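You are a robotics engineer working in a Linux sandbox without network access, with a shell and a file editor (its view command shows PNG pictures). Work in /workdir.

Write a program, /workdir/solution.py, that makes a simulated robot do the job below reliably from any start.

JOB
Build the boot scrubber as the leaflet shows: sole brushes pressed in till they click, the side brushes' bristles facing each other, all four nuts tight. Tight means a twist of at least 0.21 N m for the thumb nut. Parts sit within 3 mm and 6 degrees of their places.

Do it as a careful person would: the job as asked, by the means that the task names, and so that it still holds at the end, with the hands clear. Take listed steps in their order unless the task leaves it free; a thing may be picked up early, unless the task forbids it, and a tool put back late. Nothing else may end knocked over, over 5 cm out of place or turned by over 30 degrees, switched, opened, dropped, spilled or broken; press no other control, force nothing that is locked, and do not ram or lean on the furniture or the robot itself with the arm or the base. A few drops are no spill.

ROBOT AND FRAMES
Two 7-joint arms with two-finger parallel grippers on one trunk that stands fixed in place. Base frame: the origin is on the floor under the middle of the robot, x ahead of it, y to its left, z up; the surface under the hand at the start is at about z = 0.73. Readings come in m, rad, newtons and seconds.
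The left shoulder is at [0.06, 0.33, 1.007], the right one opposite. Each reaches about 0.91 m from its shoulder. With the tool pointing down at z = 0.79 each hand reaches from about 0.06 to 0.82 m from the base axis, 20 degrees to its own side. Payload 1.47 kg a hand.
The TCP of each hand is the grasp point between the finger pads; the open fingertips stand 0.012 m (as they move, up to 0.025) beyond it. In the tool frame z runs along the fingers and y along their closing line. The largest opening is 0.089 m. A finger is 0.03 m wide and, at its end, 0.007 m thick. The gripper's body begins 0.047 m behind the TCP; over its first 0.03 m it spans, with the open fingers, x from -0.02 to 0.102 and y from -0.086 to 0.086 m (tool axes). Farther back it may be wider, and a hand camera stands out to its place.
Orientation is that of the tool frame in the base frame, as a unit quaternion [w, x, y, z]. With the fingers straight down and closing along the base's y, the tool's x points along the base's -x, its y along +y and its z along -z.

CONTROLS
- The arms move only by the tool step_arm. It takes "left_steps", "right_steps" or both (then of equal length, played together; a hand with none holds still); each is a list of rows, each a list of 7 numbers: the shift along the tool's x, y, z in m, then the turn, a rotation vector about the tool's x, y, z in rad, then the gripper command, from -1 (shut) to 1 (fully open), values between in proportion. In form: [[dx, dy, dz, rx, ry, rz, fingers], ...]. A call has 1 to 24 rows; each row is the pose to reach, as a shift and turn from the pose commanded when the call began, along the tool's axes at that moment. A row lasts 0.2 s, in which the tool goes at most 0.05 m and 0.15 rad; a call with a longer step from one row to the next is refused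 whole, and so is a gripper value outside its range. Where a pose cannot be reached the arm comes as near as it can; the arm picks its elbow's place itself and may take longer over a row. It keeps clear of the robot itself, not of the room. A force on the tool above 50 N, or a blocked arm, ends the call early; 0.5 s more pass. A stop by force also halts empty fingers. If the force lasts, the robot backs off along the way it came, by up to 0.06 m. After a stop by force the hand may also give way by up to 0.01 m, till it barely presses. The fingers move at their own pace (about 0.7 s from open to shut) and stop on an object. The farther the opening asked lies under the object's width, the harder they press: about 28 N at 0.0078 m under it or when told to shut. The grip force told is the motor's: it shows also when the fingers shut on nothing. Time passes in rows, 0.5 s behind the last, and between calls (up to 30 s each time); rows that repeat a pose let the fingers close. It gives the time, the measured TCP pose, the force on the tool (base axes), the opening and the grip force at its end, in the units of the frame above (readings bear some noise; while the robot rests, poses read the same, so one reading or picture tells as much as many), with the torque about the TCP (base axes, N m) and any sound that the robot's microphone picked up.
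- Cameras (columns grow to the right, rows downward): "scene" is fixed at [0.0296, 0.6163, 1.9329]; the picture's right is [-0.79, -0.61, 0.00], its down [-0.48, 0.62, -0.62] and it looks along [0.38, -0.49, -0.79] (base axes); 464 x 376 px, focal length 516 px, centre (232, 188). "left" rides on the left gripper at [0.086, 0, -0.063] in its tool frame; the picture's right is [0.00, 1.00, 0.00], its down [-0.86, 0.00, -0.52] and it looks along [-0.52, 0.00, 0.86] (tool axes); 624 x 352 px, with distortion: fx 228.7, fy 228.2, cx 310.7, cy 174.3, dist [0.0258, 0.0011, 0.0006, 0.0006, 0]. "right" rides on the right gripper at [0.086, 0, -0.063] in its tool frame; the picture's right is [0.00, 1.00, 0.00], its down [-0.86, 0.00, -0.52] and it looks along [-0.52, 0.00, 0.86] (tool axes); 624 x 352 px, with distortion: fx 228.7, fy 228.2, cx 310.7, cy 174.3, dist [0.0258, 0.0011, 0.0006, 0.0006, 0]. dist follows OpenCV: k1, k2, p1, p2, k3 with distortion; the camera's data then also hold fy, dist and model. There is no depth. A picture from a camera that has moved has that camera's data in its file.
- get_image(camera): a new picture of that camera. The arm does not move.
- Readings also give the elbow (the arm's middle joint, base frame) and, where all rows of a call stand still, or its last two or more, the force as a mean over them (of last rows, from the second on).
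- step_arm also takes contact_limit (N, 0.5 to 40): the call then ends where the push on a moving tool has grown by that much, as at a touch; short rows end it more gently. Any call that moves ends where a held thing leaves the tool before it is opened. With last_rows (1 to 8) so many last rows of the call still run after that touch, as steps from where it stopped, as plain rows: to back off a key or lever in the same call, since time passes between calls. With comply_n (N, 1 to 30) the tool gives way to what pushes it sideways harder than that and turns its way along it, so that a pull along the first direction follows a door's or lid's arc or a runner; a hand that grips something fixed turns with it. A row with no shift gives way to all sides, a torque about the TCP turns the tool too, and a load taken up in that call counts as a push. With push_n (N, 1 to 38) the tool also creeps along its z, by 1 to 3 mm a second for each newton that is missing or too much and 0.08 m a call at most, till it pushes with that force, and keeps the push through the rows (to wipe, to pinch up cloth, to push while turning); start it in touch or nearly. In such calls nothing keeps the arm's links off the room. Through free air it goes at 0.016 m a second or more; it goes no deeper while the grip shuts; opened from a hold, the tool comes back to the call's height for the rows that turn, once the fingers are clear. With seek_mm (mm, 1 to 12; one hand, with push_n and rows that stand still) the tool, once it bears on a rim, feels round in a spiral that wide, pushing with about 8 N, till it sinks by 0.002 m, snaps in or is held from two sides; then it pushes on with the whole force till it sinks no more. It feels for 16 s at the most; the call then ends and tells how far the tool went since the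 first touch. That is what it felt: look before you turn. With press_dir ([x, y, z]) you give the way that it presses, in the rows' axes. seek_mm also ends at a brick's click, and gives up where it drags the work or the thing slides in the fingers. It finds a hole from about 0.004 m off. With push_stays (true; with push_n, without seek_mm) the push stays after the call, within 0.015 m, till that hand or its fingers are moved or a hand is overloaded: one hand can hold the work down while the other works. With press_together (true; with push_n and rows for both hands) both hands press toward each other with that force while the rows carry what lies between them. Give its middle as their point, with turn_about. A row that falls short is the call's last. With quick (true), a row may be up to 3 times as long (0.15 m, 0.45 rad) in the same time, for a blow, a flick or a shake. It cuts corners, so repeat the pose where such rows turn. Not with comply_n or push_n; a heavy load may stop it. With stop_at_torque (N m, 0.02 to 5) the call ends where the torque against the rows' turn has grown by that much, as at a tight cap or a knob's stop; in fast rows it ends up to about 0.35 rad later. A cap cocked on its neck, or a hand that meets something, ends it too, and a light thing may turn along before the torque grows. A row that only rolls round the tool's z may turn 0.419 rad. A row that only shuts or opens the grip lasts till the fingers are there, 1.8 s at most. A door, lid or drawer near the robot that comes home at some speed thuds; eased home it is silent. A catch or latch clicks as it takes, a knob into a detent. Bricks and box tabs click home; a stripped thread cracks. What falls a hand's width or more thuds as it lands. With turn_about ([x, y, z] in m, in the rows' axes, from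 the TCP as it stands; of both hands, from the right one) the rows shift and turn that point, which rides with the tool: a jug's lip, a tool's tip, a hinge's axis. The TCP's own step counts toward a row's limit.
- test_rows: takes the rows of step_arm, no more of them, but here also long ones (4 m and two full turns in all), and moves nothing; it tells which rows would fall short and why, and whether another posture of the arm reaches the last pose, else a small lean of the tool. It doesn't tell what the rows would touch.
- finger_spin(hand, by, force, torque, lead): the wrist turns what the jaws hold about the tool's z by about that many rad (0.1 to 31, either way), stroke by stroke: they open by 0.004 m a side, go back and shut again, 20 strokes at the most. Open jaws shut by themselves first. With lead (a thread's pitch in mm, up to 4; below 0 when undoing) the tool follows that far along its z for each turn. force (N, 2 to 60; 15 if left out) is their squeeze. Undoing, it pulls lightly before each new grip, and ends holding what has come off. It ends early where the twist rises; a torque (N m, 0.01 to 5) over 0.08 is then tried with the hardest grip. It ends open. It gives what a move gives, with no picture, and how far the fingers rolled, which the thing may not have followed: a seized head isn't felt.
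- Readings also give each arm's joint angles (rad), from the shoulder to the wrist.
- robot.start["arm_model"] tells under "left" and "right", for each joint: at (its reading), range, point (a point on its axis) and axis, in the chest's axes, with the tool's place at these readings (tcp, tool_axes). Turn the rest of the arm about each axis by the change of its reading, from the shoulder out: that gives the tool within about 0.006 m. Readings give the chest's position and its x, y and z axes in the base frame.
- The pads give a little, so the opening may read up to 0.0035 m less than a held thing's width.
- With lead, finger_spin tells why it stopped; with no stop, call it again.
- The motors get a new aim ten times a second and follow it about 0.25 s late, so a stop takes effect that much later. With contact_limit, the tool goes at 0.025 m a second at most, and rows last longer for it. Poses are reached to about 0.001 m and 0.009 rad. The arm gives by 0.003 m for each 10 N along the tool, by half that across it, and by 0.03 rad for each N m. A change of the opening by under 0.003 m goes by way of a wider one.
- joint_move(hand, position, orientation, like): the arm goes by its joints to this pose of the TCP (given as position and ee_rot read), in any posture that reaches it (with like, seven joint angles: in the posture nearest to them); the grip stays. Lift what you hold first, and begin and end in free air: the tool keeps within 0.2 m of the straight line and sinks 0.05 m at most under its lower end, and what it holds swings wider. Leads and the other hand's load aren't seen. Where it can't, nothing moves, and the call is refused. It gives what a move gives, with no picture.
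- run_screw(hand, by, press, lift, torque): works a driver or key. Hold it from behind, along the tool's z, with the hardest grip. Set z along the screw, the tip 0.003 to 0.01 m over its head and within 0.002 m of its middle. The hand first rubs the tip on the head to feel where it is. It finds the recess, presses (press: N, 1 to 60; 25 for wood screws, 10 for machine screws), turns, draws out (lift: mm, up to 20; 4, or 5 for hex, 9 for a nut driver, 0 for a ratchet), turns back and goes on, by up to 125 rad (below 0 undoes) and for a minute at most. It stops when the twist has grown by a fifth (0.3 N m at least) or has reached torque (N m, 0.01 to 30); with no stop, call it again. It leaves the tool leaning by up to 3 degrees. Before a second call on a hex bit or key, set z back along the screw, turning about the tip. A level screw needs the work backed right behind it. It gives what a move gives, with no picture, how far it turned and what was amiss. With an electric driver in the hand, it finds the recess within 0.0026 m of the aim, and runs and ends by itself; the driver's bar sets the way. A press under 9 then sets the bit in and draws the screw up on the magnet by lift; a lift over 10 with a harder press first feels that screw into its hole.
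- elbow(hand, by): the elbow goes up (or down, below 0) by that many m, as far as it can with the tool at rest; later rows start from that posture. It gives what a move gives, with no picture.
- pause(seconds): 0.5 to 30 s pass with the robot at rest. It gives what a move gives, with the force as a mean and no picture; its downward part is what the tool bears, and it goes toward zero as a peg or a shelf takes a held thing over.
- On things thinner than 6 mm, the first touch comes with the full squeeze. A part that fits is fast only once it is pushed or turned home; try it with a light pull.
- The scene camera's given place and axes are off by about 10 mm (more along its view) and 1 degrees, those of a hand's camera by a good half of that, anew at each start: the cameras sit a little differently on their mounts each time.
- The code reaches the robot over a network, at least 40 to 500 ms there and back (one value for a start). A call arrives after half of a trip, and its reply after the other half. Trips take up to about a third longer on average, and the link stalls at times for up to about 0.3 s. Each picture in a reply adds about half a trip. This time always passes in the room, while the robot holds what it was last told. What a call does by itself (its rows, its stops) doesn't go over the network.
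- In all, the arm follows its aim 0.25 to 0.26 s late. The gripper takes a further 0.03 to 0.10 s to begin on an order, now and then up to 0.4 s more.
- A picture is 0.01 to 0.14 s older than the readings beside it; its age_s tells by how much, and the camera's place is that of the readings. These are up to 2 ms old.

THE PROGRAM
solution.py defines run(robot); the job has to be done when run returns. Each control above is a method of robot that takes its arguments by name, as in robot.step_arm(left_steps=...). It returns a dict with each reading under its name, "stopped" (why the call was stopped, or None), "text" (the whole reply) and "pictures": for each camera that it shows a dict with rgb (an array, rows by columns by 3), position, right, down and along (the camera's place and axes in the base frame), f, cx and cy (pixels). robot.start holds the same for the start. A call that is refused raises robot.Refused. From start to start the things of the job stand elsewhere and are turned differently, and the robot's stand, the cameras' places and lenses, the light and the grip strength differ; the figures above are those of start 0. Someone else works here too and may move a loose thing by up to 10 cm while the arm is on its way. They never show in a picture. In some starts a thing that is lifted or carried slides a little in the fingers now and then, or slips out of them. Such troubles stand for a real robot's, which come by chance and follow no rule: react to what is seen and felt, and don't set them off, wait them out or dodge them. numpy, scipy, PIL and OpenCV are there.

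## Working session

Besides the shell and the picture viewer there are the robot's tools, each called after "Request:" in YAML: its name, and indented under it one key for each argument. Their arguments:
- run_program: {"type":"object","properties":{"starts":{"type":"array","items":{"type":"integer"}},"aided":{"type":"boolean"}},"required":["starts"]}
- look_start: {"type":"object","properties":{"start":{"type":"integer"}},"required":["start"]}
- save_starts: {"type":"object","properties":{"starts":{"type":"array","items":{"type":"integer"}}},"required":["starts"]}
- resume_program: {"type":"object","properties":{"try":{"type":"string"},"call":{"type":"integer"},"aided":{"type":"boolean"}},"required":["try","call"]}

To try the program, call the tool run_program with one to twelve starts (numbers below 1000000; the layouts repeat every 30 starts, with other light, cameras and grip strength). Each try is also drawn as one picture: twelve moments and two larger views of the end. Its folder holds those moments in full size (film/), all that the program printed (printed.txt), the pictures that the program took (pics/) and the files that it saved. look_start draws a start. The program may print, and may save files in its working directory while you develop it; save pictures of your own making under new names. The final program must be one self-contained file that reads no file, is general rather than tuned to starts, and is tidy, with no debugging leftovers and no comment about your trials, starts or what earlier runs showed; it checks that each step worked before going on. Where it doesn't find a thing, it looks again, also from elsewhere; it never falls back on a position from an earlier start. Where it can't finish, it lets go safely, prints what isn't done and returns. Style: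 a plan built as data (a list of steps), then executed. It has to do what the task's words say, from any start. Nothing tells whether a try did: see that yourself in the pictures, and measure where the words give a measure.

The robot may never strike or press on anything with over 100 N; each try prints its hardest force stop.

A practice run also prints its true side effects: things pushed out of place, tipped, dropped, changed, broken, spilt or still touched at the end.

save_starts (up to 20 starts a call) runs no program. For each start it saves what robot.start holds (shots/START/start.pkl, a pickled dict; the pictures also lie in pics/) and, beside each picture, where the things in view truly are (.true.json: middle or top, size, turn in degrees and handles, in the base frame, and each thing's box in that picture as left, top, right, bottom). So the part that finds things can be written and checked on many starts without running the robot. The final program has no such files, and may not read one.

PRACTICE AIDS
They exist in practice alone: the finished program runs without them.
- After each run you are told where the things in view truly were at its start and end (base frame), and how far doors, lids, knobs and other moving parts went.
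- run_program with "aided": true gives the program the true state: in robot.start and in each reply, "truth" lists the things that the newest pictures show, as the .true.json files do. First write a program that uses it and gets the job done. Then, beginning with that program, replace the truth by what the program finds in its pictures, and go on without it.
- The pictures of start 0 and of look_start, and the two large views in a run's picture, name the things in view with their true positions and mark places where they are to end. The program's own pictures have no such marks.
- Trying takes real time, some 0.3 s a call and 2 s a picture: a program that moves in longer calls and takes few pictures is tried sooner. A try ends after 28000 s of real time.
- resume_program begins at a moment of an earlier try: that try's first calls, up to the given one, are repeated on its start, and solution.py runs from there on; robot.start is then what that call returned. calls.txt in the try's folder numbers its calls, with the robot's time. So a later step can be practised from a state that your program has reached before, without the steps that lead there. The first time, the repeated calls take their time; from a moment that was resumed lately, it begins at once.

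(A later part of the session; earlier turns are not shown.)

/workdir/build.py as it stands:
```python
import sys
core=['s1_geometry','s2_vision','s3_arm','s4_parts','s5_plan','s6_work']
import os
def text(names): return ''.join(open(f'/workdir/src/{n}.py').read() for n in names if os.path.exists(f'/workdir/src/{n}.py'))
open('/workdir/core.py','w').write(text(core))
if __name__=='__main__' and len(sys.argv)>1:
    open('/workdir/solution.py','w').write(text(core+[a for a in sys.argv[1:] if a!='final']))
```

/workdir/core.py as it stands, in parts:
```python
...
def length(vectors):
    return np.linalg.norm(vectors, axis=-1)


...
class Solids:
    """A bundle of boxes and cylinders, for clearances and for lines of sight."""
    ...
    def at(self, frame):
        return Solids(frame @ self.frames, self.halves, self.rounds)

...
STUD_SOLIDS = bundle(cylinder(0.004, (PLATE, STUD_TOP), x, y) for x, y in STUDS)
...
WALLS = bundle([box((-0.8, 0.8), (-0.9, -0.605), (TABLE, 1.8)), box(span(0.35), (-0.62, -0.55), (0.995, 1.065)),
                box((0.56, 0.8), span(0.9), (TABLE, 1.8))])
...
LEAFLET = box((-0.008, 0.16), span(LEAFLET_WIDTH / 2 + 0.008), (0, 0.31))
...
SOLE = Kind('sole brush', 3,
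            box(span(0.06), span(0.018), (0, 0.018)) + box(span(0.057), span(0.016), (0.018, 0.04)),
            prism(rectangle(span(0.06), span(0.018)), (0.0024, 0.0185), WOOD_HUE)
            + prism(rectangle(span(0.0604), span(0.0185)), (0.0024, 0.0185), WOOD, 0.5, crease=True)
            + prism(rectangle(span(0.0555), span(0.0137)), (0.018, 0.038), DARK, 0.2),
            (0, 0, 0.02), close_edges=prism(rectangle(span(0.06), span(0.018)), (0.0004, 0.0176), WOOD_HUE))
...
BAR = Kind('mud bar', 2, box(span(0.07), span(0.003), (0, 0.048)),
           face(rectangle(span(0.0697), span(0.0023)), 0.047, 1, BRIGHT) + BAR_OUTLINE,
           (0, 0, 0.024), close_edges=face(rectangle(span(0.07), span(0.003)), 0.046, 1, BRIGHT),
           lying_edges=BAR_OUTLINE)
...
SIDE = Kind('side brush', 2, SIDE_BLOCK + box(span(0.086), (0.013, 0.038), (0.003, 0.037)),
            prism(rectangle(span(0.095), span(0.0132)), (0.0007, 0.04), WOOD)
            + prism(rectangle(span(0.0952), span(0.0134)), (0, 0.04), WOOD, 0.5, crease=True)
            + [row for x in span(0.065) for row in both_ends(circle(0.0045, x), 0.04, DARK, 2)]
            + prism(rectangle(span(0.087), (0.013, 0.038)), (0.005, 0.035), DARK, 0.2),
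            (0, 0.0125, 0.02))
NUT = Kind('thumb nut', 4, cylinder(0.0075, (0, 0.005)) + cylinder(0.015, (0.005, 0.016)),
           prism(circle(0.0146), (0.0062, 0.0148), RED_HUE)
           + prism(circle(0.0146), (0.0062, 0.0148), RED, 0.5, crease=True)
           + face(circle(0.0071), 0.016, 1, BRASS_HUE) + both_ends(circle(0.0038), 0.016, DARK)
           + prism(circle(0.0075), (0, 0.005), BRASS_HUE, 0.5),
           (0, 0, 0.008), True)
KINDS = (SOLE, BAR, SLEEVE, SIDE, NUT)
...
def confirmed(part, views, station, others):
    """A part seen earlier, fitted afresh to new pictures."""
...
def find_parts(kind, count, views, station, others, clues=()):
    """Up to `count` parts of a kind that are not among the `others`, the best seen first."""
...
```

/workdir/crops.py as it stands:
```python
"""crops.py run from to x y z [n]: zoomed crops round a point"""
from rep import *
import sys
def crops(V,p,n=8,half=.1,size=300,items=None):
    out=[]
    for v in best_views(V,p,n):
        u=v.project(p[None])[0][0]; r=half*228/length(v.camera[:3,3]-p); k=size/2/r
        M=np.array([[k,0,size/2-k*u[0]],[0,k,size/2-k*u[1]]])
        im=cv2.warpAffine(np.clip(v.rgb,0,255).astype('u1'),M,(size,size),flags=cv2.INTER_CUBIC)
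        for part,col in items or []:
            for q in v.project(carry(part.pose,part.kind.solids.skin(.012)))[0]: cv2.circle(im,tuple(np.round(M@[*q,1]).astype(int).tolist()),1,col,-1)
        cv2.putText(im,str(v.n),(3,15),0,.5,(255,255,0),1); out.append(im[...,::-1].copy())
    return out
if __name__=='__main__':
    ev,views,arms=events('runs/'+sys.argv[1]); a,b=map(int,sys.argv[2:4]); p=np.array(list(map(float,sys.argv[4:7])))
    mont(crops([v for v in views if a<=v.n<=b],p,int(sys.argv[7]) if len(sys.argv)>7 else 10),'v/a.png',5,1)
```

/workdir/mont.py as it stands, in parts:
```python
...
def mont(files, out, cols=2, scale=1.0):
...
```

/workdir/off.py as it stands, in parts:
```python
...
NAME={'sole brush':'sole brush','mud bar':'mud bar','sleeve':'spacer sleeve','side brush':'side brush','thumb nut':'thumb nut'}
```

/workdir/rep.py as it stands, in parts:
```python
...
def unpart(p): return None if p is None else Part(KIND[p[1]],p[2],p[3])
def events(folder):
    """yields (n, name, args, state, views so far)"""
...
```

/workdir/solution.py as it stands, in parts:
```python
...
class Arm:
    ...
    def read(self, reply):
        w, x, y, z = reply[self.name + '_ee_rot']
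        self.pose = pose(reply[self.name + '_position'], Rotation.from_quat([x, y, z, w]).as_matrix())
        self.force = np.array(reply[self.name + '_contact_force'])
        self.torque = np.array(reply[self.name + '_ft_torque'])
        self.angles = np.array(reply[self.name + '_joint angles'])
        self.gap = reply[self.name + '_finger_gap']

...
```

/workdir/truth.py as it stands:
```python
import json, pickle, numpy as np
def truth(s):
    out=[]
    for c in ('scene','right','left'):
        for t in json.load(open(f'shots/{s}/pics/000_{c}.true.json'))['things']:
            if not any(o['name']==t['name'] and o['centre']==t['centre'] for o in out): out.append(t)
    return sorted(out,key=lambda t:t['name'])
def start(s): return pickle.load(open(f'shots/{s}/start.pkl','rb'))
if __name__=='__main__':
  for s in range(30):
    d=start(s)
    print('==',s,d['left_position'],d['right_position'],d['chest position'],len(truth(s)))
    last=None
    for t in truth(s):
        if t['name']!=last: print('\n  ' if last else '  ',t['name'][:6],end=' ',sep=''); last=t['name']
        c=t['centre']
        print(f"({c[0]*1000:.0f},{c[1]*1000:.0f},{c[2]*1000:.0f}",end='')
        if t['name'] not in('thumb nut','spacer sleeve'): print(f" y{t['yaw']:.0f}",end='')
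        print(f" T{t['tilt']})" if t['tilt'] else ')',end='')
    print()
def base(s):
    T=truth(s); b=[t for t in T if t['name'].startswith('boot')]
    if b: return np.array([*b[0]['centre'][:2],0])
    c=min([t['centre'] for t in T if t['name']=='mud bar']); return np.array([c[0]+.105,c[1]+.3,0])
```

```bash
cd /workdir; export OMP_NUM_THREADS=1 OPENBLAS_NUM_THREADS=1; cat > t_init.py <<'E'
"""initial search on recorded surveys"""
from rep import *
from truth import truth,base
import sys
for f in sys.argv[1:]:
    s=int(f.split('start')[1]); ev,views,arms=events('runs/'+f); e=[e for e in ev if e[1]=='<find_station'][0]; st=e[3]
    for a,x in zip(arms,st['arms']): a.mount,a.gain=x['mount'],x['gain']
    S=st['station']; V=views[e[4]-18:e[4]]; T=truth(s%30); t=time.time(); out=[]
    O=STUD_SOLIDS.at(S)+Solids(st['leaflet'],LEAFLET.halves,[False])+WALLS.at(S)
    for k in KINDS:
        P=find_parts(k,k.count,V,S,O); r=[]
        for p in P:
            tt=min((x for x in T if x['name']==NAME[k.name]),key=lambda x:length(p.middle-x['centre'])); d=length(p.middle-tt['centre']-S[:3,3]+base(s%30))*1e3
            r.append((d,p.score,abs(np.degrees(p.tilt)-tt['tilt']) if k in(NUT,BAR) else 0))
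        r=np.array(r).reshape(-1,3); out.append('%s%s e%.1f s%.2f%s'%(k.name[:3],'' if len(P)==k.count else 'MISSING',r[:,0].max(),r[:,1].min(),' T%.0f'%r[:,2].max() if r[:,2].max()>4 else ''))
    print(f,' | '.join(out),'%.0fs'%(time.time()-t),flush=True)
E
(python t_init.py 013_start13 013_start15 013_start16 013_start23 013_start32 013_start34 011_start11 011_start14 011_start18 011_start19 > /tmp/a.txt & python t_init.py 013_start40 013_start52 013_start55 013_start57 013_start59 013_start6 011_start21 011_start28 014_start0 010_start17 > /tmp/b.txt; wait); cat /tmp/a.txt /tmp/b.txt
```

```text
013_start13 sol e0.6 s0.72 | mud e0.3 s0.74 | sle e0.5 s0.88 | sid e0.8 s0.89 | thu e0.2 s0.84 25s
013_start15 sol e0.8 s0.68 | mud e0.3 s0.72 | sle e0.6 s0.84 | sid e1.0 s0.60 | thu e0.6 s0.78 101s
013_start16 sol e0.4 s0.77 | mud e0.2 s0.73 | sle e0.9 s0.93 | sid e0.5 s0.84 | thu e0.6 s0.76 20s
013_start23 sol e4.9 s0.58 | mud e0.5 s0.75 | sle e0.6 s0.90 | sid e1.0 s0.82 | thu e0.7 s0.76 42s
013_start32 sol e0.4 s0.65 | mud e0.4 s0.74 | sle e0.7 s0.89 | sid e1.0 s0.84 | thu e0.2 s0.73 28s
013_start34 sol e0.6 s0.74 | mud e0.4 s0.71 | sle e0.6 s0.91 | sid e0.3 s0.88 | thu e0.8 s0.57 74s
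011_start11 sol e0.6 s0.76 | mud e0.3 s0.72 | sle e0.5 s0.93 | sid e1.0 s0.75 | thu e0.1 s0.85 31s
011_start14 sol e0.3 s0.78 | mud e0.2 s0.73 | sle e0.6 s0.91 | sid e0.8 s0.84 | thu e0.1 s0.81 23s
011_start18 sol e0.4 s0.73 | mud e0.3 s0.73 | sle e0.7 s0.89 | sid e0.4 s0.92 | thu e0.6 s0.81 34s
011_start19 sol e0.4 s0.72 | mud e0.4 s0.74 | sle e0.7 s0.90 | sid e0.3 s0.89 | thu e0.5 s0.74 31s
013_start40 sol e0.6 s0.62 | mud e0.5 s0.72 | sle e0.9 s0.92 | sid e0.5 s0.74 | thu e0.4 s0.65 24s
013_start52 sol e0.5 s0.72 | mud e0.3 s0.71 | sle e1.0 s0.82 | sid e0.5 s0.77 | thu e0.7 s0.58 96s
013_start55 sol e0.5 s0.75 | mud e0.2 s0.74 | sle e0.6 s0.90 | sid e0.6 s0.82 | thu e0.6 s0.79 20s
013_start57 sol e0.3 s0.78 | mud e0.5 s0.72 | sle e0.5 s0.86 | sid e0.8 s0.79 | thu e0.8 s0.58 83s
013_start59 sol e0.5 s0.74 | mud e0.3 s0.72 | sle e0.6 s0.79 | sid e0.5 s0.88 | thu e1.2 s0.60 84s
013_start6 sol e0.3 s0.67 | mud e0.3 s0.75 | sle e0.5 s0.85 | sid e0.6 s0.78 | thu e0.3 s0.69 21s
011_start21 sol e0.5 s0.76 | mud e0.2 s0.73 | sle e0.6 s0.87 | sid e0.8 s0.76 | thu e0.5 s0.78 19s
011_start28 sol e0.5 s0.71 | mud e0.2 s0.74 | sle e0.6 s0.88 | sid e0.8 s0.82 | thu e1.0 s0.69 23s
014_start0 sol e0.4 s0.74 | mud e0.2 s0.73 | sle e0.6 s0.88 | sid e0.9 s0.56 | thu e0.3 s0.70 112sTraceback (most recent call last):
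  File "/workdir/t_init.py", line 6, in <module>
    s=int(f.split('start')[1]); ev,views,arms=events('runs/'+f); e=[e for e in ev if e[1]=='<find_station'][0]; st=e[3]
                                              ~~~~~~^^^^^^^^^^^
  File "/workdir/rep.py", line 7, in events
    log=pickle.load(open(f'{folder}/rec.pkl','rb'))
EOFError: Ran out of input
```

```bash
cd /workdir; export OMP_NUM_THREADS=1 OPENBLAS_NUM_THREADS=1; cat > t14.py <<'E'
from rep import *
from truth import truth,base
from crops import crops
ims=[]
for f,k in (('014_start0',SIDE),('013_start15',SIDE),('013_start23',SOLE)):
    s=int(f.split('start')[1]); ev,views,arms=events('runs/'+f); e=[e for e in ev if e[1]=='<find_station'][0]; st=e[3]
    S=st['station']; V=views[e[4]-18:e[4]]; L=Solids(st['leaflet'],LEAFLET.halves,[False])
    p=min((unpart(p) for p in st['loose'] if p[1]==k.name),key=lambda p:p.score); print(f,p.middle,p.score,p.tilt)
    for O in (Solids(),L,WALLS.at(S)): print('  ',confirmed(p,V,S,O+STUD_SOLIDS.at(S)).score)
    q=min(find_parts(k,k.count,V,S,STUD_SOLIDS.at(S)+L+WALLS.at(S)),key=lambda p:p.score); print('  now',q.middle,q.score,q.tilt)
    ims+=crops(V,q.middle,5,items=[(q,(255,0,0))],size=260,half=.12)
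mont(ims,'v/a.png',5,1)
E
python t14.py
```

```text
014_start0 [ 0.749  -0.3401  0.7539] 0.5533229 0.15241672403345197
   0.55807936
   0.55807936
   0.55807936
  now [ 0.7486 -0.3401  0.7543] 0.5598469376564026 0.1822704684690603
013_start15 [ 0.6997 -0.3981  0.7575] 0.5953242 0.07334670774584288
   0.5958549
   0.5958549
   0.5958549
  now [ 0.6997 -0.3981  0.7575] 0.5969328880310059 0.07346896508918017
013_start23 [0.6843 0.2421 0.7622] 0.5129043220331401 0.06513860671558176
   0.5218686536096661
   0.5850895748047443
   0.5218686536096661
  now [0.6843 0.2421 0.7621] 0.5837685576310131 0.07222689328055691
```

View /workdir/v/a.png

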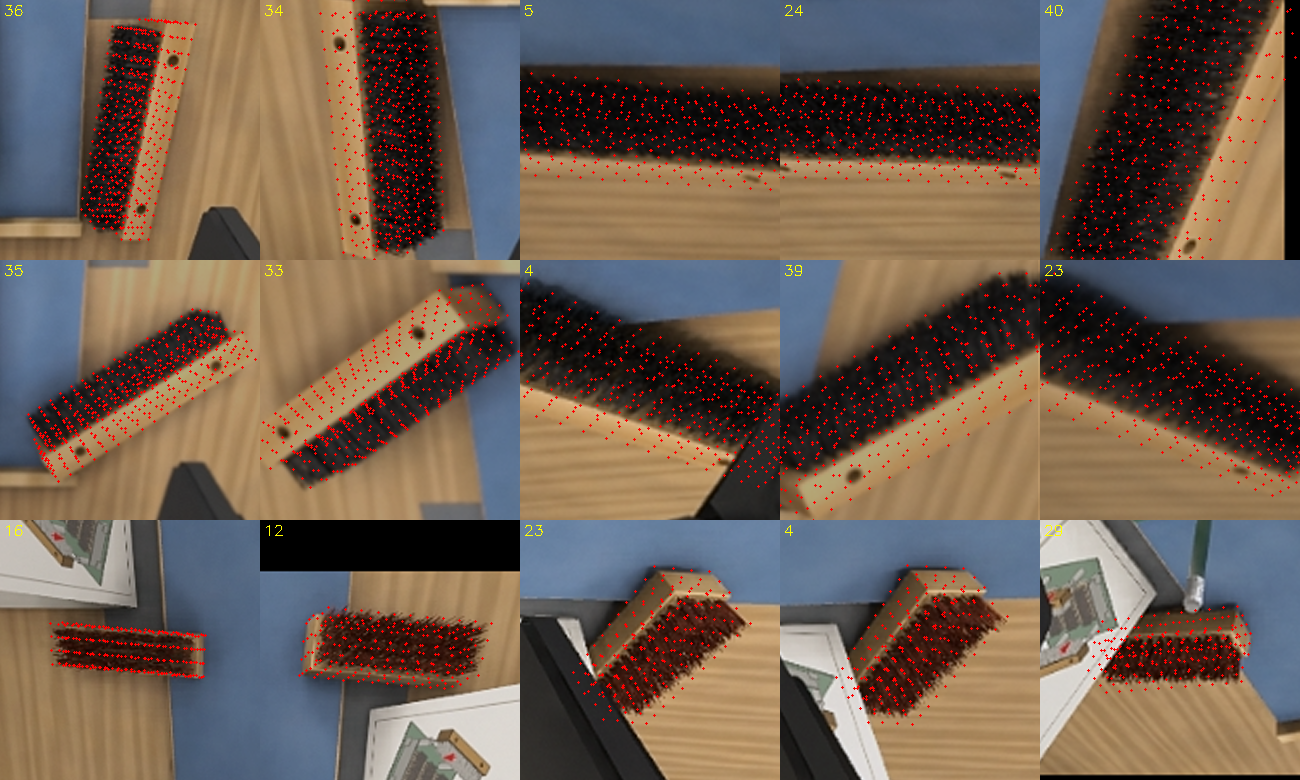

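```bash
cd /workdir; export OMP_NUM_THREADS=1 OPENBLAS_NUM_THREADS=1; python build.py dev_rec dev_drill; python -m pyflakes solution.py 2>/dev/null | head; python -c "import ast;ast.parse(open('solution.py').read())"
```

```text
(no output)
```

Request:
run_program:
  starts: [60,62,65,68,71,74,77,80,82,84,86,89]
  aided: true

```text
start 60: the program ran to its end; ended at 1108 s after 437 calls; force stops 0; side effects: scrub side0 is still touched; picture: runs/015_start60/film.png
truly, at the start (base frame, m): spacer sleeve middle [0.369, 0.091, 0.764], turned -116.0 degrees; spacer sleeve middle [0.36, 0.04, 0.764], turned 126.0 degrees; spacer sleeve middle [0.7, 0.249, 0.764], turned 79.0 degrees; spacer sleeve middle [0.581, 0.184, 0.764], turned 35.0 degrees; side brush middle [0.598, -0.285, 0.762], turned 0.0 degrees; mud bar middle [0.46, -0.305, 0.766], turned -90.0 degrees; side brush middle [0.748, -0.34, 0.755], turned 173.0 degrees; mud bar middle [0.53, -0.305, 0.766], turned -90.0 degrees; sole brush middle [0.48, 0.275, 0.762], turned -90.0 degrees; sole brush middle [0.565, 0.275, 0.762], turned -90.0 degrees; sole brush middle [0.65, 0.275, 0.762], turned -90.0 degrees; thumb nut middle [0.394, -0.468, 0.738], turned 166.0 degrees; thumb nut middle [0.466, -0.165, 0.75], turned -122.0 degrees; thumb nut middle [0.415, -0.191, 0.75], turned 0.0 degrees; thumb nut middle [0.407, -0.35, 0.75], turned 51.0 degrees; blue work board middle [0.53, -0.005, 0.743], turned -90.0 degrees
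truly, at the end (base frame, m): spacer sleeve middle [0.369, 0.091, 0.764], turned -116.0 degrees; spacer sleeve middle [0.36, 0.04, 0.764], turned 126.0 degrees; spacer sleeve middle [0.7, 0.249, 0.764], turned 79.0 degrees; spacer sleeve middle [0.611, 0.171, 0.751], turned 64.0 degrees; side brush middle [0.299, 0.361, 1.19], turned 180.0 degrees; mud bar middle [0.427, -0.183, 0.761], turned 43.0 degrees; side brush middle [0.748, -0.34, 0.755], turned 174.0 degrees; mud bar middle [0.446, -0.005, 0.776], turned -90.0 degrees; sole brush middle [0.627, -0.005, 0.772], turned -90.0 degrees; sole brush middle [0.567, 0.144, 0.764], turned 166.0 degrees; sole brush middle [0.65, 0.275, 0.762], turned -90.0 degrees; thumb nut middle [0.394, -0.468, 0.738], turned 166.0 degrees; thumb nut middle [0.407, -0.35, 0.75], turned 51.0 degrees
sh in the near pocket: the left hand fell short on its way.
Setback with the sole brush in the near pocket: the left hand fell short on its way.
FAILED 1 call 372
Setback with the mud bar in the far slot: the left hand fell short on its way.
Setback with the mud bar in the far slot: the left hand fell short on its way.
Setback with the mud bar in the far slot: the left hand fell short on its way.
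Setback with the mud bar in the far slot: the left hand fell short on its way.
Setback with the mud bar in the far slot: the left hand fell short on its way.
Setback with the mud bar in the far slot: the left hand fell short on its way.
Setback with the mud bar in the far slot: the left hand fell short on its way.
Setback with the mud bar in the far slot: the left hand fell short on its way.
Setback with the mud bar in the far slot: the left hand fell short on its way.
FAILED 4 call 392
Setback with the right side brush on its studs: the left hand fell short on its way.
Setback with the right side brush on its studs: the left hand fell short on its way.
Setback with the right side brush on its studs: the left hand fell short on its way.
Setback with the right side brush on its studs: the left hand fell short on its way.
Setback with the right side brush on its studs: the left hand fell short on its way.
Setback with the right side brush on its studs: the left hand fell short on its way.
Setback with the right side brush on its studs: the left hand fell short on its way.
Setback with the right side brush on its studs: the left hand fell short on its way.
Setback with the right side brush on its studs: the left hand fell short on its way.
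FAILED 10 call 412
Setback with the sole brush in the middle pocket: the left hand fell short on its way.
Setback with the sole brush in the middle pocket: the left hand fell short on its way.
Setback with the sole brush in the middle pocket: the left hand fell short on its way.
Setback with the sole brush in the middle pocket: the left hand fell short on its way.
Setback with the sole brush in the middle pocket: the left hand fell short on its way.
Setback with the sole brush in the middle pocket: the left hand fell short on its way.
Setback with the sole brush in the middle pocket: the left hand fell short on its way.
Setback with the sole brush in the middle pocket: the left hand fell short on its way.
Setback with the sole brush in the middle pocket: the left hand fell short on its way.
FAILED 2 call 432
clock 1108.2 wall 2703

start 62: the program ran to its end; ended at 1243 s after 477 calls; force stops 0; side effects: scrub sole0 is still touched; picture: runs/015_start62/film.png
truly, at the start (base frame, m): spacer sleeve middle [0.239, 0.251, 0.752], turned 11.0 degrees; spacer sleeve middle [0.344, 0.02, 0.764], turned 2.0 degrees; spacer sleeve middle [0.567, 0.041, 0.764], turned 79.0 degrees; spacer sleeve middle [0.327, 0.061, 0.764], turned -92.0 degrees; side brush middle [0.498, -0.435, 0.762], turned 0.0 degrees; mud bar middle [0.36, -0.455, 0.766], turned -90.0 degrees; side brush middle [0.667, -0.491, 0.757], turned -126.0 degrees; mud bar middle [0.43, -0.455, 0.766], turned -90.0 degrees; sole brush middle [0.38, 0.125, 0.762], turned -90.0 degrees; sole brush middle [0.449, 0.023, 0.762], turned -6.0 degrees; sole brush middle [0.578, 0.087, 0.762], turned 178.0 degrees; thumb nut middle [0.44, -0.317, 0.75], turned -77.0 degrees; thumb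 nut middle [0.265, -0.517, 0.75], turned -48.0 degrees; thumb nut middle [0.533, -0.564, 0.75], turned -77.0 degrees; thumb nut middle [0.384, -0.319, 0.75], turned -72.0 degrees; boot scrubber base middle [0.465, -0.155, 0.796], turned -90.0 degrees
truly, at the end (base frame, m): spacer sleeve middle [0.239, 0.251, 0.752], turned 11.0 degrees; spacer sleeve middle [0.344, 0.02, 0.764], turned 2.0 degrees; spacer sleeve middle [0.567, 0.041, 0.764], turned 79.0 degrees; spacer sleeve middle [0.327, 0.061, 0.764], turned -92.0 degrees; side brush middle [0.465, -0.075, 0.779], turned -90.0 degrees; mud bar middle [0.36, -0.455, 0.766], turned -90.0 degrees; side brush middle [0.668, -0.491, 0.757], turned -126.0 degrees; mud bar middle [0.43, -0.455, 0.766], turned -90.0 degrees; sole brush middle [0.3, -0.358, 1.218], turned 90.0 degrees; sole brush middle [0.449, 0.023, 0.762], turned -6.0 degrees; sole brush middle [0.578, 0.087, 0.762], turned 178.0 degrees; thumb nut middle [0.44, -0.317, 0.75], turned -77.0 degrees; thumb nut middle [0.265, -0.517, 0.75], turned -48.0 degrees; thumb nut middle [0.533, -0.564, 0.75], turned -77.0 degrees; thumb nut middle [0.384, -0.319, 0.75], turned -72.0 degrees
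ght hand fell short on its way.
Setback with the right side brush on its studs: the right hand fell short on its way.
FAILED 10 call 411
Setback with the mud bar in the far slot: the right hand fell short on its way.
Setback with the mud bar in the far slot: the right hand fell short on its way.
Setback with the mud bar in the far slot: the right hand fell short on its way.
Setback with the mud bar in the far slot: the right hand fell short on its way.
Setback with the mud bar in the far slot: the right hand fell short on its way.
Setback with the mud bar in the far slot: the right hand fell short on its way.
Setback with the mud bar in the far slot: the right hand fell short on its way.
Setback with the mud bar in the far slot: the right hand fell short on its way.
Setback with the mud bar in the far slot: the right hand fell short on its way.
FAILED 4 call 431
Setback with the sole brush in the near pocket: the right hand fell short on its way.
Setback with the sole brush in the near pocket: the right hand fell short on its way.
Setback with the sole brush in the near pocket: the right hand fell short on its way.
Setback with the sole brush in the near pocket: the right hand fell short on its way.
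Setback with the sole brush in the near pocket: the right hand fell short on its way.
Setback with the sole brush in the near pocket: the right hand fell short on its way.
Setback with the sole brush in the near pocket: the right hand fell short on its way.
Setback with the sole brush in the near pocket: the right hand fell short on its way.
Setback with the sole brush in the near pocket: the right hand fell short on its way.
FAILED 1 call 451
Setback with the sole brush in the middle pocket: the right hand fell short on its way.
Setback with the sole brush in the middle pocket: the right hand fell short on its way.
Setback with the sole brush in the middle pocket: the right hand fell short on its way.
Setback with the sole brush in the middle pocket: the right hand fell short on its way.
Setback with the sole brush in the middle pocket: the right hand fell short on its way.
Setback with the sole brush in the middle pocket: the right hand fell short on its way.
Setback with the sole brush in the middle pocket: the right hand fell short on its way.
Setback with the sole brush in the middle pocket: the right hand fell short on its way.
Setback with the sole brush in the middle pocket: the right hand fell short on its way.
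FAILED 2 call 471
clock 1243.0 wall 2510

start 65: the program ran to its end; ended at 1770 s after 658 calls; force stops 0; side effects: none; picture: runs/015_start65/film.png
truly, at the start (base frame, m): spacer sleeve middle [0.571, 0.096, 0.764], turned 93.0 degrees; spacer sleeve middle [0.231, 0.019, 0.752], turned 162.0 degrees; spacer sleeve middle [0.275, -0.005, 0.764], turned 180.0 degrees; spacer sleeve middle [0.275, 0.032, 0.764], turned -1.0 degrees; side brush middle [0.5, -0.396, 0.762], turned -170.0 degrees; mud bar middle [0.36, -0.405, 0.766], turned -90.0 degrees; side brush middle [0.677, -0.376, 0.757], turned -97.0 degrees; mud bar middle [0.43, -0.405, 0.766], turned -90.0 degrees; sole brush middle [0.38, 0.175, 0.762], turned -90.0 degrees; sole brush middle [0.465, 0.175, 0.762], turned -90.0 degrees; sole brush middle [0.395, 0.064, 0.762], turned 176.0 degrees; thumb nut middle [0.237, -0.178, 0.74], turned 74.0 degrees; thumb nut middle [0.357, -0.259, 0.75], turned -114.0 degrees; thumb nut middle [0.304, -0.375, 0.75], turned -176.0 degrees; thumb nut middle [0.292, -0.237, 0.75], turned -128.0 degrees; boot scrubber base middle [0.465, -0.105, 0.796], turned -90.0 degrees
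truly, at the end (base frame, m): spacer sleeve middle [0.571, 0.096, 0.764], turned 93.0 degrees; spacer sleeve middle [0.231, 0.019, 0.752], turned 162.0 degrees; spacer sleeve middle [0.275, -0.005, 0.764], turned 180.0 degrees; spacer sleeve middle [0.275, 0.032, 0.764], turned -1.0 degrees; side brush middle [0.477, -0.208, 0.778], turned -133.0 degrees; mud bar middle [0.346, -0.105, 0.776], turned -90.0 degrees; side brush middle [0.466, -0.025, 0.779], turned -90.0 degrees; mud bar middle [0.421, -0.253, 0.752], turned -99.0 degrees; sole brush middle [0.289, -0.095, 0.762], turned 90.0 degrees; sole brush middle [0.531, -0.343, 0.762], turned 180.0 degrees; sole brush middle [0.502, -0.093, 0.798], turned 120.0 degrees; thumb nut middle [0.237, -0.179, 0.74], turned 74.0 degrees; thumb nut middle [0.357, -0.259, 0.75], turned -114.0 degrees; thumb nut middle [0.304, -0.375, 0.75], turned -176.0 degrees; thumb nut middle [0.292, -0.237, 0.75], turned -128.0 degrees; boot scrubber base middle [0.465, -0.105, 0.796], turned -90.0 degrees
drop mud bar call 49
Setback with the mud bar in the near slot: dropped.
drop mud bar call 92
Setback with the mud bar in the near slot: dropped.
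DONE 3 call 143
drop side brush call 153
Setback with the left side brush on its studs: dropped.
drop side brush call 195
Setback with the left side brush on its studs: dropped.
Setback with the left side brush on its studs: the side brush is not seen in its place.
Setback with the left side brush on its studs: the side brush is not seen in its place.
Setback with the left side brush on its studs: the side brush is not seen in its place.
FAILED 9 call 353
Setback with the sole brush in the far pocket: the sole brush met something on its way and may have slid.
Setback with the sole brush in the far pocket: the sole brush does not go in.
Setback with the sole brush in the far pocket: the sole brush does not go in.
Setback with the sole brush in the far pocket: the sole brush met something on its way and may have slid.
Setback with the sole brush in the far pocket: the sole brush sits askew in the fingers.
Setback with the sole brush in the far pocket: the left hand fell short on its way.
FAILED 0 call 586
drop sole brush call 591
Setback with the mud bar in the far slot: dropped.
Setback with the mud bar in the far slot: the mud bar has its chamfered edge on the other side.
CAP
clock 1770.0 wall 3983

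start 68: the program ran to its end; ended at 1750 s after 655 calls; force stops 0; side effects: none; picture: runs/015_start68/film.png
truly, at the start (base frame, m): spacer sleeve middle [0.352, -0.176, 0.764], turned -44.0 degrees; spacer sleeve middle [0.406, 0.059, 0.764], turned -55.0 degrees; spacer sleeve middle [0.379, 0.017, 0.764], turned 81.0 degrees; spacer sleeve middle [0.333, 0.165, 0.752], turned -63.0 degrees; side brush middle [0.598, -0.435, 0.762], turned 0.0 degrees; mud bar middle [0.46, -0.455, 0.766], turned -90.0 degrees; side brush middle [0.736, -0.468, 0.759], turned -51.0 degrees; mud bar middle [0.53, -0.455, 0.766], turned -90.0 degrees; sole brush middle [0.48, 0.125, 0.762], turned -90.0 degrees; sole brush middle [0.565, 0.125, 0.762], turned -90.0 degrees; sole brush middle [0.564, 0.023, 0.762], turned 169.0 degrees; thumb nut middle [0.387, -0.102, 0.75], turned 86.0 degrees; thumb nut middle [0.334, -0.525, 0.744], turned -98.0 degrees; thumb nut middle [0.471, -0.347, 0.75], turned 80.0 degrees; thumb nut middle [0.416, -0.559, 0.75], turned -128.0 degrees; boot scrubber base middle [0.565, -0.155, 0.796], turned -90.0 degrees
truly, at the end (base frame, m): spacer sleeve middle [0.352, -0.176, 0.764], turned -44.0 degrees; spacer sleeve middle [0.406, 0.059, 0.764], turned -55.0 degrees; spacer sleeve middle [0.379, 0.017, 0.764], turned 81.0 degrees; spacer sleeve middle [0.333, 0.165, 0.752], turned -63.0 degrees; side brush middle [0.674, 0.016, 0.774], turned -106.0 degrees; mud bar middle [0.668, -0.164, 0.768], turned -90.0 degrees; side brush middle [0.565, 0.205, 0.762], turned 90.0 degrees; mud bar middle [0.445, -0.155, 0.776], turned 90.0 degrees; sole brush middle [0.627, -0.155, 0.772], turned -90.0 degrees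; sole brush middle [0.526, -0.048, 0.77], turned 157.0 degrees; sole brush middle [0.503, -0.155, 0.772], turned 90.0 degrees; thumb nut middle [0.387, -0.102, 0.75], turned 86.0 degrees; thumb nut middle [0.334, -0.525, 0.744], turned -98.0 degrees; thumb nut middle [0.471, -0.347, 0.75], turned 80.0 degrees; thumb nut middle [0.416, -0.559, 0.75], turned -128.0 degrees; blue work board middle [0.53, -0.155, 0.743], turned -90.0 degrees
drop sole brush call 48
Setback with the sole brush in the far pocket: dropped.
DONE 0 call 100
drop mud bar call 116
Setback with the mud bar in the near slot: dropped.
drop mud bar call 160
Setback with the mud bar in the near slot: dropped.
DONE 3 call 212
drop side brush call 223
Setback with the left side brush on its studs: dropped.
drop side brush call 266
Setback with the left side brush on its studs: dropped.
Setback with the left side brush on its studs: the side brush does not go in.
Setback with the left side brush on its studs: the side brush does not go in.
FAILED 9 call 473
Setback with the sole brush in the near pocket: the sole brush met something on its way and may have slid.
DONE 1 call 549
drop mud bar call 559
Setback with the mud bar in the far slot: dropped.
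drop side brush call 601
Setback with the mud bar in the far slot: dropped.
CAP
clock 1750.4 wall 4118

start 71: the program ran to its end; ended at 110 s after 41 calls; force stops 0; side effects: none; picture: runs/015_start71/film.png
truly, at the start (base frame, m): spacer sleeve middle [0.309, 0.184, 0.764], turned 5.0 degrees; spacer sleeve middle [0.441, 0.097, 0.764], turned 134.0 degrees; spacer sleeve middle [0.335, 0.138, 0.764], turned 90.0 degrees; spacer sleeve middle [0.38, 0.089, 0.764], turned -166.0 degrees; side brush middle [0.276, -0.093, 0.762], turned -174.0 degrees; mud bar middle [0.36, -0.355, 0.766], turned -90.0 degrees; side brush middle [0.629, -0.394, 0.76], turned 131.0 degrees; mud bar middle [0.43, -0.355, 0.766], turned -90.0 degrees; sole brush middle [0.38, 0.225, 0.762], turned -90.0 degrees; sole brush middle [0.465, 0.225, 0.762], turned -90.0 degrees; sole brush middle [0.55, 0.225, 0.762], turned -90.0 degrees; thumb nut middle [0.485, -0.377, 0.75], turned 18.0 degrees; thumb nut middle [0.406, -0.251, 0.75], turned 82.0 degrees; thumb nut middle [0.469, -0.448, 0.75], turned -157.0 degrees; thumb nut middle [0.314, -0.234, 0.75], turned -177.0 degrees; boot scrubber base middle [0.465, -0.055, 0.796], turned -90.0 degrees
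truly, at the end (base frame, m): spacer sleeve middle [0.309, 0.184, 0.764], turned 5.0 degrees; spacer sleeve middle [0.441, 0.097, 0.764], turned 134.0 degrees; spacer sleeve middle [0.335, 0.138, 0.764], turned 90.0 degrees; spacer sleeve middle [0.38, 0.089, 0.764], turned -166.0 degrees; side brush middle [0.276, -0.093, 0.762], turned -174.0 degrees; mud bar middle [0.36, -0.355, 0.766], turned -90.0 degrees; side brush middle [0.629, -0.394, 0.76], turned 131.0 degrees; mud bar middle [0.43, -0.355, 0.766], turned -90.0 degrees; sole brush middle [0.38, 0.225, 0.762], turned -90.0 degrees; sole brush middle [0.465, 0.225, 0.762], turned -90.0 degrees; sole brush middle [0.55, 0.225, 0.762], turned -90.0 degrees; thumb nut middle [0.485, -0.377, 0.75], turned 18.0 degrees; thumb nut middle [0.406, -0.251, 0.75], turned 82.0 degrees; thumb nut middle [0.469, -0.448, 0.75], turned -157.0 degrees; thumb nut middle [0.314, -0.234, 0.75], turned -177.0 degrees; boot scrubber base middle [0.465, -0.055, 0.796], turned -90.0 degrees
Looking again: the scrubber's base is not in sight.
Looking again: the scrubber's base is not in sight.
Looking again: the scrubber's base is not in sight.
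Looking again: the scrubber's base is not in sight.
n _run
    job = Job(robot); job.begin(); rng = drill['rng'] = np.random.default_rng(int(job.station[0, 3] * 1e6))
                      ~~~~~~~~~^^
  File "solution.py", line 1746, in begin
    raise Setback("the scrubber's base was not found")
<run_path>.Setback: the scrubber's base was not found

clock 109.2 wall 178

start 74: the program ran to its end; ended at 1751 s after 667 calls; force stops 0; side effects: none; picture: runs/015_start74/film.png
truly, at the start (base frame, m): spacer sleeve middle [0.486, 0.162, 0.764], turned 64.0 degrees; spacer sleeve middle [0.268, 0.053, 0.764], turned 138.0 degrees; spacer sleeve middle [0.264, 0.193, 0.764], turned -136.0 degrees; spacer sleeve middle [0.232, 0.337, 0.752], turned 129.0 degrees; side brush middle [0.496, -0.317, 0.762], turned -171.0 degrees; mud bar middle [0.36, -0.355, 0.766], turned -90.0 degrees; side brush middle [0.625, -0.39, 0.76], turned 24.0 degrees; mud bar middle [0.43, -0.355, 0.766], turned -90.0 degrees; sole brush middle [0.395, 0.179, 0.762], turned -178.0 degrees; sole brush middle [0.488, 0.113, 0.762], turned 0.0 degrees; sole brush middle [0.55, 0.225, 0.762], turned -90.0 degrees; thumb nut middle [0.263, -0.033, 0.75], turned 123.0 degrees; thumb nut middle [0.401, -0.246, 0.75], turned 147.0 degrees; thumb nut middle [0.283, -0.175, 0.75], turned 91.0 degrees; thumb nut middle [0.461, -0.464, 0.75], turned 38.0 degrees; boot scrubber base middle [0.465, -0.055, 0.796], turned -90.0 degrees
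truly, at the end (base frame, m): spacer sleeve middle [0.486, 0.162, 0.764], turned 64.0 degrees; spacer sleeve middle [0.268, 0.053, 0.764], turned 137.0 degrees; spacer sleeve middle [0.264, 0.193, 0.764], turned -136.0 degrees; spacer sleeve middle [0.232, 0.337, 0.752], turned 129.0 degrees; side brush middle [0.371, -0.063, 0.784], turned 0.0 degrees; mud bar middle [0.344, -0.055, 0.776], turned -90.0 degrees; side brush middle [0.535, -0.292, 0.762], turned 180.0 degrees; mud bar middle [0.44, -0.185, 0.754], turned -77.0 degrees; sole brush middle [0.527, -0.055, 0.772], turned -90.0 degrees; sole brush middle [0.488, 0.112, 0.762], turned 0.0 degrees; sole brush middle [0.336, 0.096, 0.762], turned 1.0 degrees; thumb nut middle [0.263, -0.033, 0.75], turned 123.0 degrees; thumb nut middle [0.398, -0.247, 0.75], turned 156.0 degrees; thumb nut middle [0.283, -0.175, 0.75], turned 91.0 degrees; thumb nut middle [0.461, -0.464, 0.75], turned 38.0 degrees; boot scrubber base middle [0.465, -0.055, 0.796], turned -90.0 degrees
drop sole brush call 52
Setback with the sole brush in the far pocket: dropped.
DONE 0 call 153
drop mud bar call 172
Setback with the mud bar in the near slot: dropped.
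drop mud bar call 216
Setback with the mud bar in the near slot: dropped.
DONE 3 call 266
drop side brush call 277
Setback with the left side brush on its studs: dropped.
drop side brush call 320
Setback with the left side brush on its studs: dropped.
Setback with the left side brush on its studs: the fingers met something on their way to the side brush.
Setback with the left side brush on its studs: the side brush sits askew in the fingers.
Setback with the left side brush on its studs: the side brush met something on its way and may have slid.
FAILED 9 call 452
drop sole brush call 469
Setback with the sole brush in the near pocket: dropped.
Setback with the sole brush in the near pocket: the sole brush met something on its way and may have slid.
Setback with the sole brush in the near pocket: the sole brush met something on its way and may have slid.
Setback with the sole brush in the near pocket: the sole brush met something on its way and may have slid.
Setback with the sole brush in the near pocket: the sole brush met something on its way and may have slid.
FAILED 1 call 655
Setback with the mud bar in the far slot: the mud bar has its chamfered edge on the other side.
CAP
clock 1750.9 wall 4321

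start 77: the program ran to its end; ended at 1755 s after 553 calls; force stops 0; side effects: none; picture: runs/015_start77/film.png
truly, at the start (base frame, m): spacer sleeve middle [0.287, 0.16, 0.752], turned -43.0 degrees; spacer sleeve middle [0.352, 0.114, 0.764], turned -10.0 degrees; spacer sleeve middle [0.386, 0.233, 0.764], turned -80.0 degrees; spacer sleeve middle [0.468, 0.168, 0.764], turned 43.0 degrees; side brush middle [0.539, -0.328, 0.762], turned -8.0 degrees; mud bar middle [0.41, -0.305, 0.766], turned -90.0 degrees; side brush middle [0.699, -0.3, 0.758], turned 66.0 degrees; mud bar middle [0.48, -0.305, 0.766], turned -90.0 degrees; sole brush middle [0.43, 0.275, 0.762], turned -90.0 degrees; sole brush middle [0.581, 0.233, 0.762], turned -2.0 degrees; sole brush middle [0.568, 0.168, 0.762], turned 7.0 degrees; thumb nut middle [0.406, -0.413, 0.75], turned 171.0 degrees; thumb nut middle [0.289, -0.252, 0.741], turned 168.0 degrees; thumb nut middle [0.291, -0.181, 0.744], turned -86.0 degrees; thumb nut middle [0.409, -0.473, 0.738], turned 99.0 degrees; boot scrubber base middle [0.515, -0.005, 0.796], turned -90.0 degrees
truly, at the end (base frame, m): spacer sleeve middle [0.287, 0.16, 0.752], turned -43.0 degrees; spacer sleeve middle [0.352, 0.114, 0.764], turned -10.0 degrees; spacer sleeve middle [0.386, 0.233, 0.764], turned -80.0 degrees; spacer sleeve middle [0.468, 0.168, 0.764], turned 43.0 degrees; side brush middle [0.454, 0.026, 0.81], turned -180.0 degrees; mud bar middle [0.403, -0.008, 0.759], turned 38.0 degrees; side brush middle [0.515, -0.185, 0.762], turned -90.0 degrees; mud bar middle [0.393, -0.005, 0.784], turned -90.0 degrees; sole brush middle [0.577, -0.005, 0.772], turned -90.0 degrees; sole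 brush middle [0.581, 0.309, 0.762], turned -14.0 degrees; sole brush middle [0.576, 0.175, 0.762], turned 0.0 degrees; thumb nut middle [0.406, -0.413, 0.75], turned 171.0 degrees; thumb nut middle [0.289, -0.252, 0.74], turned 167.0 degrees; thumb nut middle [0.291, -0.181, 0.743], turned -84.0 degrees; thumb nut middle [0.409, -0.473, 0.738], turned 99.0 degrees; boot scrubber base middle [0.515, -0.005, 0.796], turned -90.0 degrees
drop sole brush call 50
Setback with the sole brush in the far pocket: dropped.
DONE 0 call 100
drop mud bar call 116
Setback with the mud bar in the near slot: dropped.
drop mud bar call 160
Setback with the mud bar in the near slot: dropped.
Setback with the mud bar in the near slot: the part slipped from the right hand.
DONE 3 call 254
drop side brush call 269
Setback with the left side brush on its studs: dropped.
drop side brush call 313
Setback with the left side brush on its studs: dropped.
Setback with the left side brush on its studs: the side brush met something on its way and may have slid.
Setback with the left side brush on its studs: the side brush met something on its way and may have slid.
Setback with the left side brush on its studs: the side brush met something on its way and may have slid.
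FAILED 9 call 449
drop sole brush call 465
Setback with the sole brush in the near pocket: dropped.
Setback with the sole brush in the near pocket: the sole brush is not where it was seen.
Setback with the sole brush in the near pocket: the sole brush met something on its way and may have slid.
CAP
clock 1754.9 wall 4432

start 80: the program ran to its end; ended at 1028 s after 447 calls; force stops 0; side effects: scrub sole2 is still touched; picture: runs/015_start80/film.png
truly, at the start (base frame, m): spacer sleeve middle [0.396, 0.085, 0.764], turned 1.0 degrees; spacer sleeve middle [0.592, 0.214, 0.764], turned 81.0 degrees; spacer sleeve middle [0.357, 0.197, 0.764], turned 101.0 degrees; spacer sleeve middle [0.33, 0.24, 0.752], turned -151.0 degrees; side brush middle [0.598, -0.235, 0.762], turned 0.0 degrees; mud bar middle [0.46, -0.255, 0.766], turned -90.0 degrees; side brush middle [0.749, -0.296, 0.758], turned -69.0 degrees; mud bar middle [0.53, -0.255, 0.766], turned -90.0 degrees; sole brush middle [0.48, 0.325, 0.762], turned -90.0 degrees; sole brush middle [0.565, 0.325, 0.762], turned -90.0 degrees; sole brush middle [0.65, 0.325, 0.762], turned -90.0 degrees; thumb nut middle [0.396, -0.096, 0.75], turned 32.0 degrees; thumb nut middle [0.412, -0.178, 0.75], turned -123.0 degrees; thumb nut middle [0.388, -0.426, 0.738], turned -133.0 degrees; thumb nut middle [0.367, -0.254, 0.75], turned 5.0 degrees; boot scrubber base middle [0.565, 0.045, 0.796], turned -90.0 degrees
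truly, at the end (base frame, m): spacer sleeve middle [0.396, 0.085, 0.764], turned 1.0 degrees; spacer sleeve middle [0.592, 0.214, 0.764], turned 81.0 degrees; spacer sleeve middle [0.357, 0.197, 0.764], turned 101.0 degrees; spacer sleeve middle [0.33, 0.24, 0.752], turned -151.0 degrees; side brush middle [0.565, 0.125, 0.779], turned -90.0 degrees; mud bar middle [0.46, -0.255, 0.766], turned -90.0 degrees; side brush middle [0.75, -0.296, 0.758], turned -69.0 degrees; mud bar middle [0.53, -0.255, 0.766], turned -90.0 degrees; sole brush middle [0.48, 0.325, 0.762], turned -90.0 degrees; sole brush middle [0.566, 0.239, 0.762], turned -168.0 degrees; sole brush middle [0.299, 0.353, 1.23], turned 90.0 degrees; thumb nut middle [0.396, -0.096, 0.75], turned 32.0 degrees; thumb nut middle [0.412, -0.178, 0.75], turned -123.0 degrees; thumb nut middle [0.388, -0.426, 0.738], turned -133.0 degrees; thumb nut middle [0.367, -0.254, 0.75], turned 5.0 degrees
de brush on its studs: the left hand fell short on its way.
Setback with the right side brush on its studs: the left hand fell short on its way.
FAILED 10 call 381
Setback with the mud bar in the far slot: the left hand fell short on its way.
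Setback with the mud bar in the far slot: the left hand fell short on its way.
Setback with the mud bar in the far slot: the left hand fell short on its way.
Setback with the mud bar in the far slot: the left hand fell short on its way.
Setback with the mud bar in the far slot: the left hand fell short on its way.
Setback with the mud bar in the far slot: the left hand fell short on its way.
Setback with the mud bar in the far slot: the left hand fell short on its way.
Setback with the mud bar in the far slot: the left hand fell short on its way.
Setback with the mud bar in the far slot: the left hand fell short on its way.
FAILED 4 call 401
Setback with the sole brush in the near pocket: the left hand fell short on its way.
Setback with the sole brush in the near pocket: the left hand fell short on its way.
Setback with the sole brush in the near pocket: the left hand fell short on its way.
Setback with the sole brush in the near pocket: the left hand fell short on its way.
Setback with the sole brush in the near pocket: the left hand fell short on its way.
Setback with the sole brush in the near pocket: the left hand fell short on its way.
Setback with the sole brush in the near pocket: the left hand fell short on its way.
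Setback with the sole brush in the near pocket: the left hand fell short on its way.
Setback with the sole brush in the near pocket: the left hand fell short on its way.
FAILED 1 call 421
Setback with the sole brush in the middle pocket: the left hand fell short on its way.
Setback with the sole brush in the middle pocket: the left hand fell short on its way.
Setback with the sole brush in the middle pocket: the left hand fell short on its way.
Setback with the sole brush in the middle pocket: the left hand fell short on its way.
Setback with the sole brush in the middle pocket: the left hand fell short on its way.
Setback with the sole brush in the middle pocket: the left hand fell short on its way.
Setback with the sole brush in the middle pocket: the left hand fell short on its way.
Setback with the sole brush in the middle pocket: the left hand fell short on its way.
Setback with the sole brush in the middle pocket: the left hand fell short on its way.
FAILED 2 call 441
clock 1028.3 wall 2043

start 82: the program ran to its end; ended at 1751 s after 683 calls; force stops 0; side effects: scrub side0 is still touched; picture: runs/015_start82/film.png
truly, at the start (base frame, m): spacer sleeve middle [0.647, 0.32, 0.764], turned 131.0 degrees; spacer sleeve middle [0.452, 0.241, 0.764], turned -140.0 degrees; spacer sleeve middle [0.282, 0.407, 0.752], turned -24.0 degrees; spacer sleeve middle [0.288, 0.292, 0.752], turned 163.0 degrees; side brush middle [0.548, -0.185, 0.762], turned 0.0 degrees; mud bar middle [0.41, -0.205, 0.766], turned -90.0 degrees; side brush middle [0.677, -0.247, 0.76], turned 43.0 degrees; mud bar middle [0.48, -0.205, 0.766], turned -90.0 degrees; sole brush middle [0.43, 0.375, 0.762], turned -90.0 degrees; sole brush middle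 [0.33, 0.159, 0.762], turned -87.0 degrees; sole brush middle [0.536, 0.291, 0.762], turned -72.0 degrees; thumb nut middle [0.409, -0.074, 0.75], turned 35.0 degrees; thumb nut middle [0.409, -0.362, 0.738], turned -28.0 degrees; thumb nut middle [0.301, -0.178, 0.75], turned -77.0 degrees; thumb nut middle [0.372, -0.251, 0.75], turned -143.0 degrees; boot scrubber base middle [0.515, 0.095, 0.796], turned -90.0 degrees
truly, at the end (base frame, m): spacer sleeve middle [0.647, 0.32, 0.764], turned 131.0 degrees; spacer sleeve middle [0.452, 0.241, 0.764], turned -140.0 degrees; spacer sleeve middle [0.282, 0.407, 0.752], turned -24.0 degrees; spacer sleeve middle [0.288, 0.292, 0.752], turned 163.0 degrees; side brush middle [0.515, 0.336, 0.762], turned 0.0 degrees; mud bar middle [0.635, 0.095, 0.776], turned -90.0 degrees; side brush middle [0.336, -0.023, 0.762], turned -1.0 degrees; mud bar middle [0.395, 0.095, 0.776], turned -90.0 degrees; sole brush middle [0.524, 0.143, 0.78], turned 90.0 degrees; sole brush middle [0.453, 0.095, 0.772], turned -90.0 degrees; sole brush middle [0.577, 0.095, 0.772], turned -90.0 degrees; thumb nut middle [0.409, -0.074, 0.75], turned 35.0 degrees; thumb nut middle [0.409, -0.362, 0.738], turned -28.0 degrees; thumb nut middle [0.301, -0.178, 0.75], turned -77.0 degrees; thumb nut middle [0.372, -0.251, 0.75], turned -143.0 degrees; boot scrubber base middle [0.515, 0.095, 0.796], turned -90.0 degrees
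drop sole brush call 50
Setback with the sole brush in the far pocket: dropped.
DONE 0 call 100
drop mud bar call 115
Setback with the mud bar in the near slot: dropped.
drop mud bar call 155
Setback with the mud bar in the near slot: dropped.
DONE 3 call 205
drop side brush call 215
Setback with the left side brush on its studs: dropped.
drop side brush call 258
Setback with the left side brush on its studs: dropped.
Setback with the left side brush on its studs: the side brush does not go in.
Setback with the left side brush on its studs: the side brush does not go in.
Setback with the left side brush on its studs: the side brush does not go in.
FAILED 9 call 504
drop sole brush call 525
Setback with the sole brush in the near pocket: dropped.
DONE 1 call 574
drop mud bar call 585
Setback with the mud bar in the far slot: dropped.
drop mud bar call 628
Setback with the mud bar in the far slot: dropped.
DONE 4 call 676
CAP
clock 1751.4 wall 3732

start 84: the program ran to its end; ended at 1752 s after 682 calls; force stops 0; side effects: none; picture: runs/015_start84/film.png
truly, at the start (base frame, m): spacer sleeve middle [0.31, 0.143, 0.764], turned 51.0 degrees; spacer sleeve middle [0.621, 0.179, 0.764], turned 36.0 degrees; spacer sleeve middle [0.366, 0.163, 0.764], turned -87.0 degrees; spacer sleeve middle [0.331, 0.056, 0.764], turned -150.0 degrees; side brush middle [0.548, -0.285, 0.762], turned 0.0 degrees; mud bar middle [0.41, -0.305, 0.766], turned -90.0 degrees; side brush middle [0.687, -0.312, 0.759], turned 68.0 degrees; mud bar middle [0.48, -0.305, 0.766], turned -90.0 degrees; sole brush middle [0.43, 0.275, 0.762], turned -90.0 degrees; sole brush middle [0.515, 0.275, 0.762], turned -90.0 degrees; sole brush middle [0.6, 0.275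, 0.762], turned -90.0 degrees; thumb nut middle [0.332, -0.121, 0.75], turned -118.0 degrees; thumb nut middle [0.466, -0.192, 0.75], turned 14.0 degrees; thumb nut middle [0.335, -0.202, 0.75], turned 103.0 degrees; thumb nut middle [0.355, -0.48, 0.738], turned 111.0 degrees; boot scrubber base middle [0.515, -0.005, 0.796], turned -90.0 degrees
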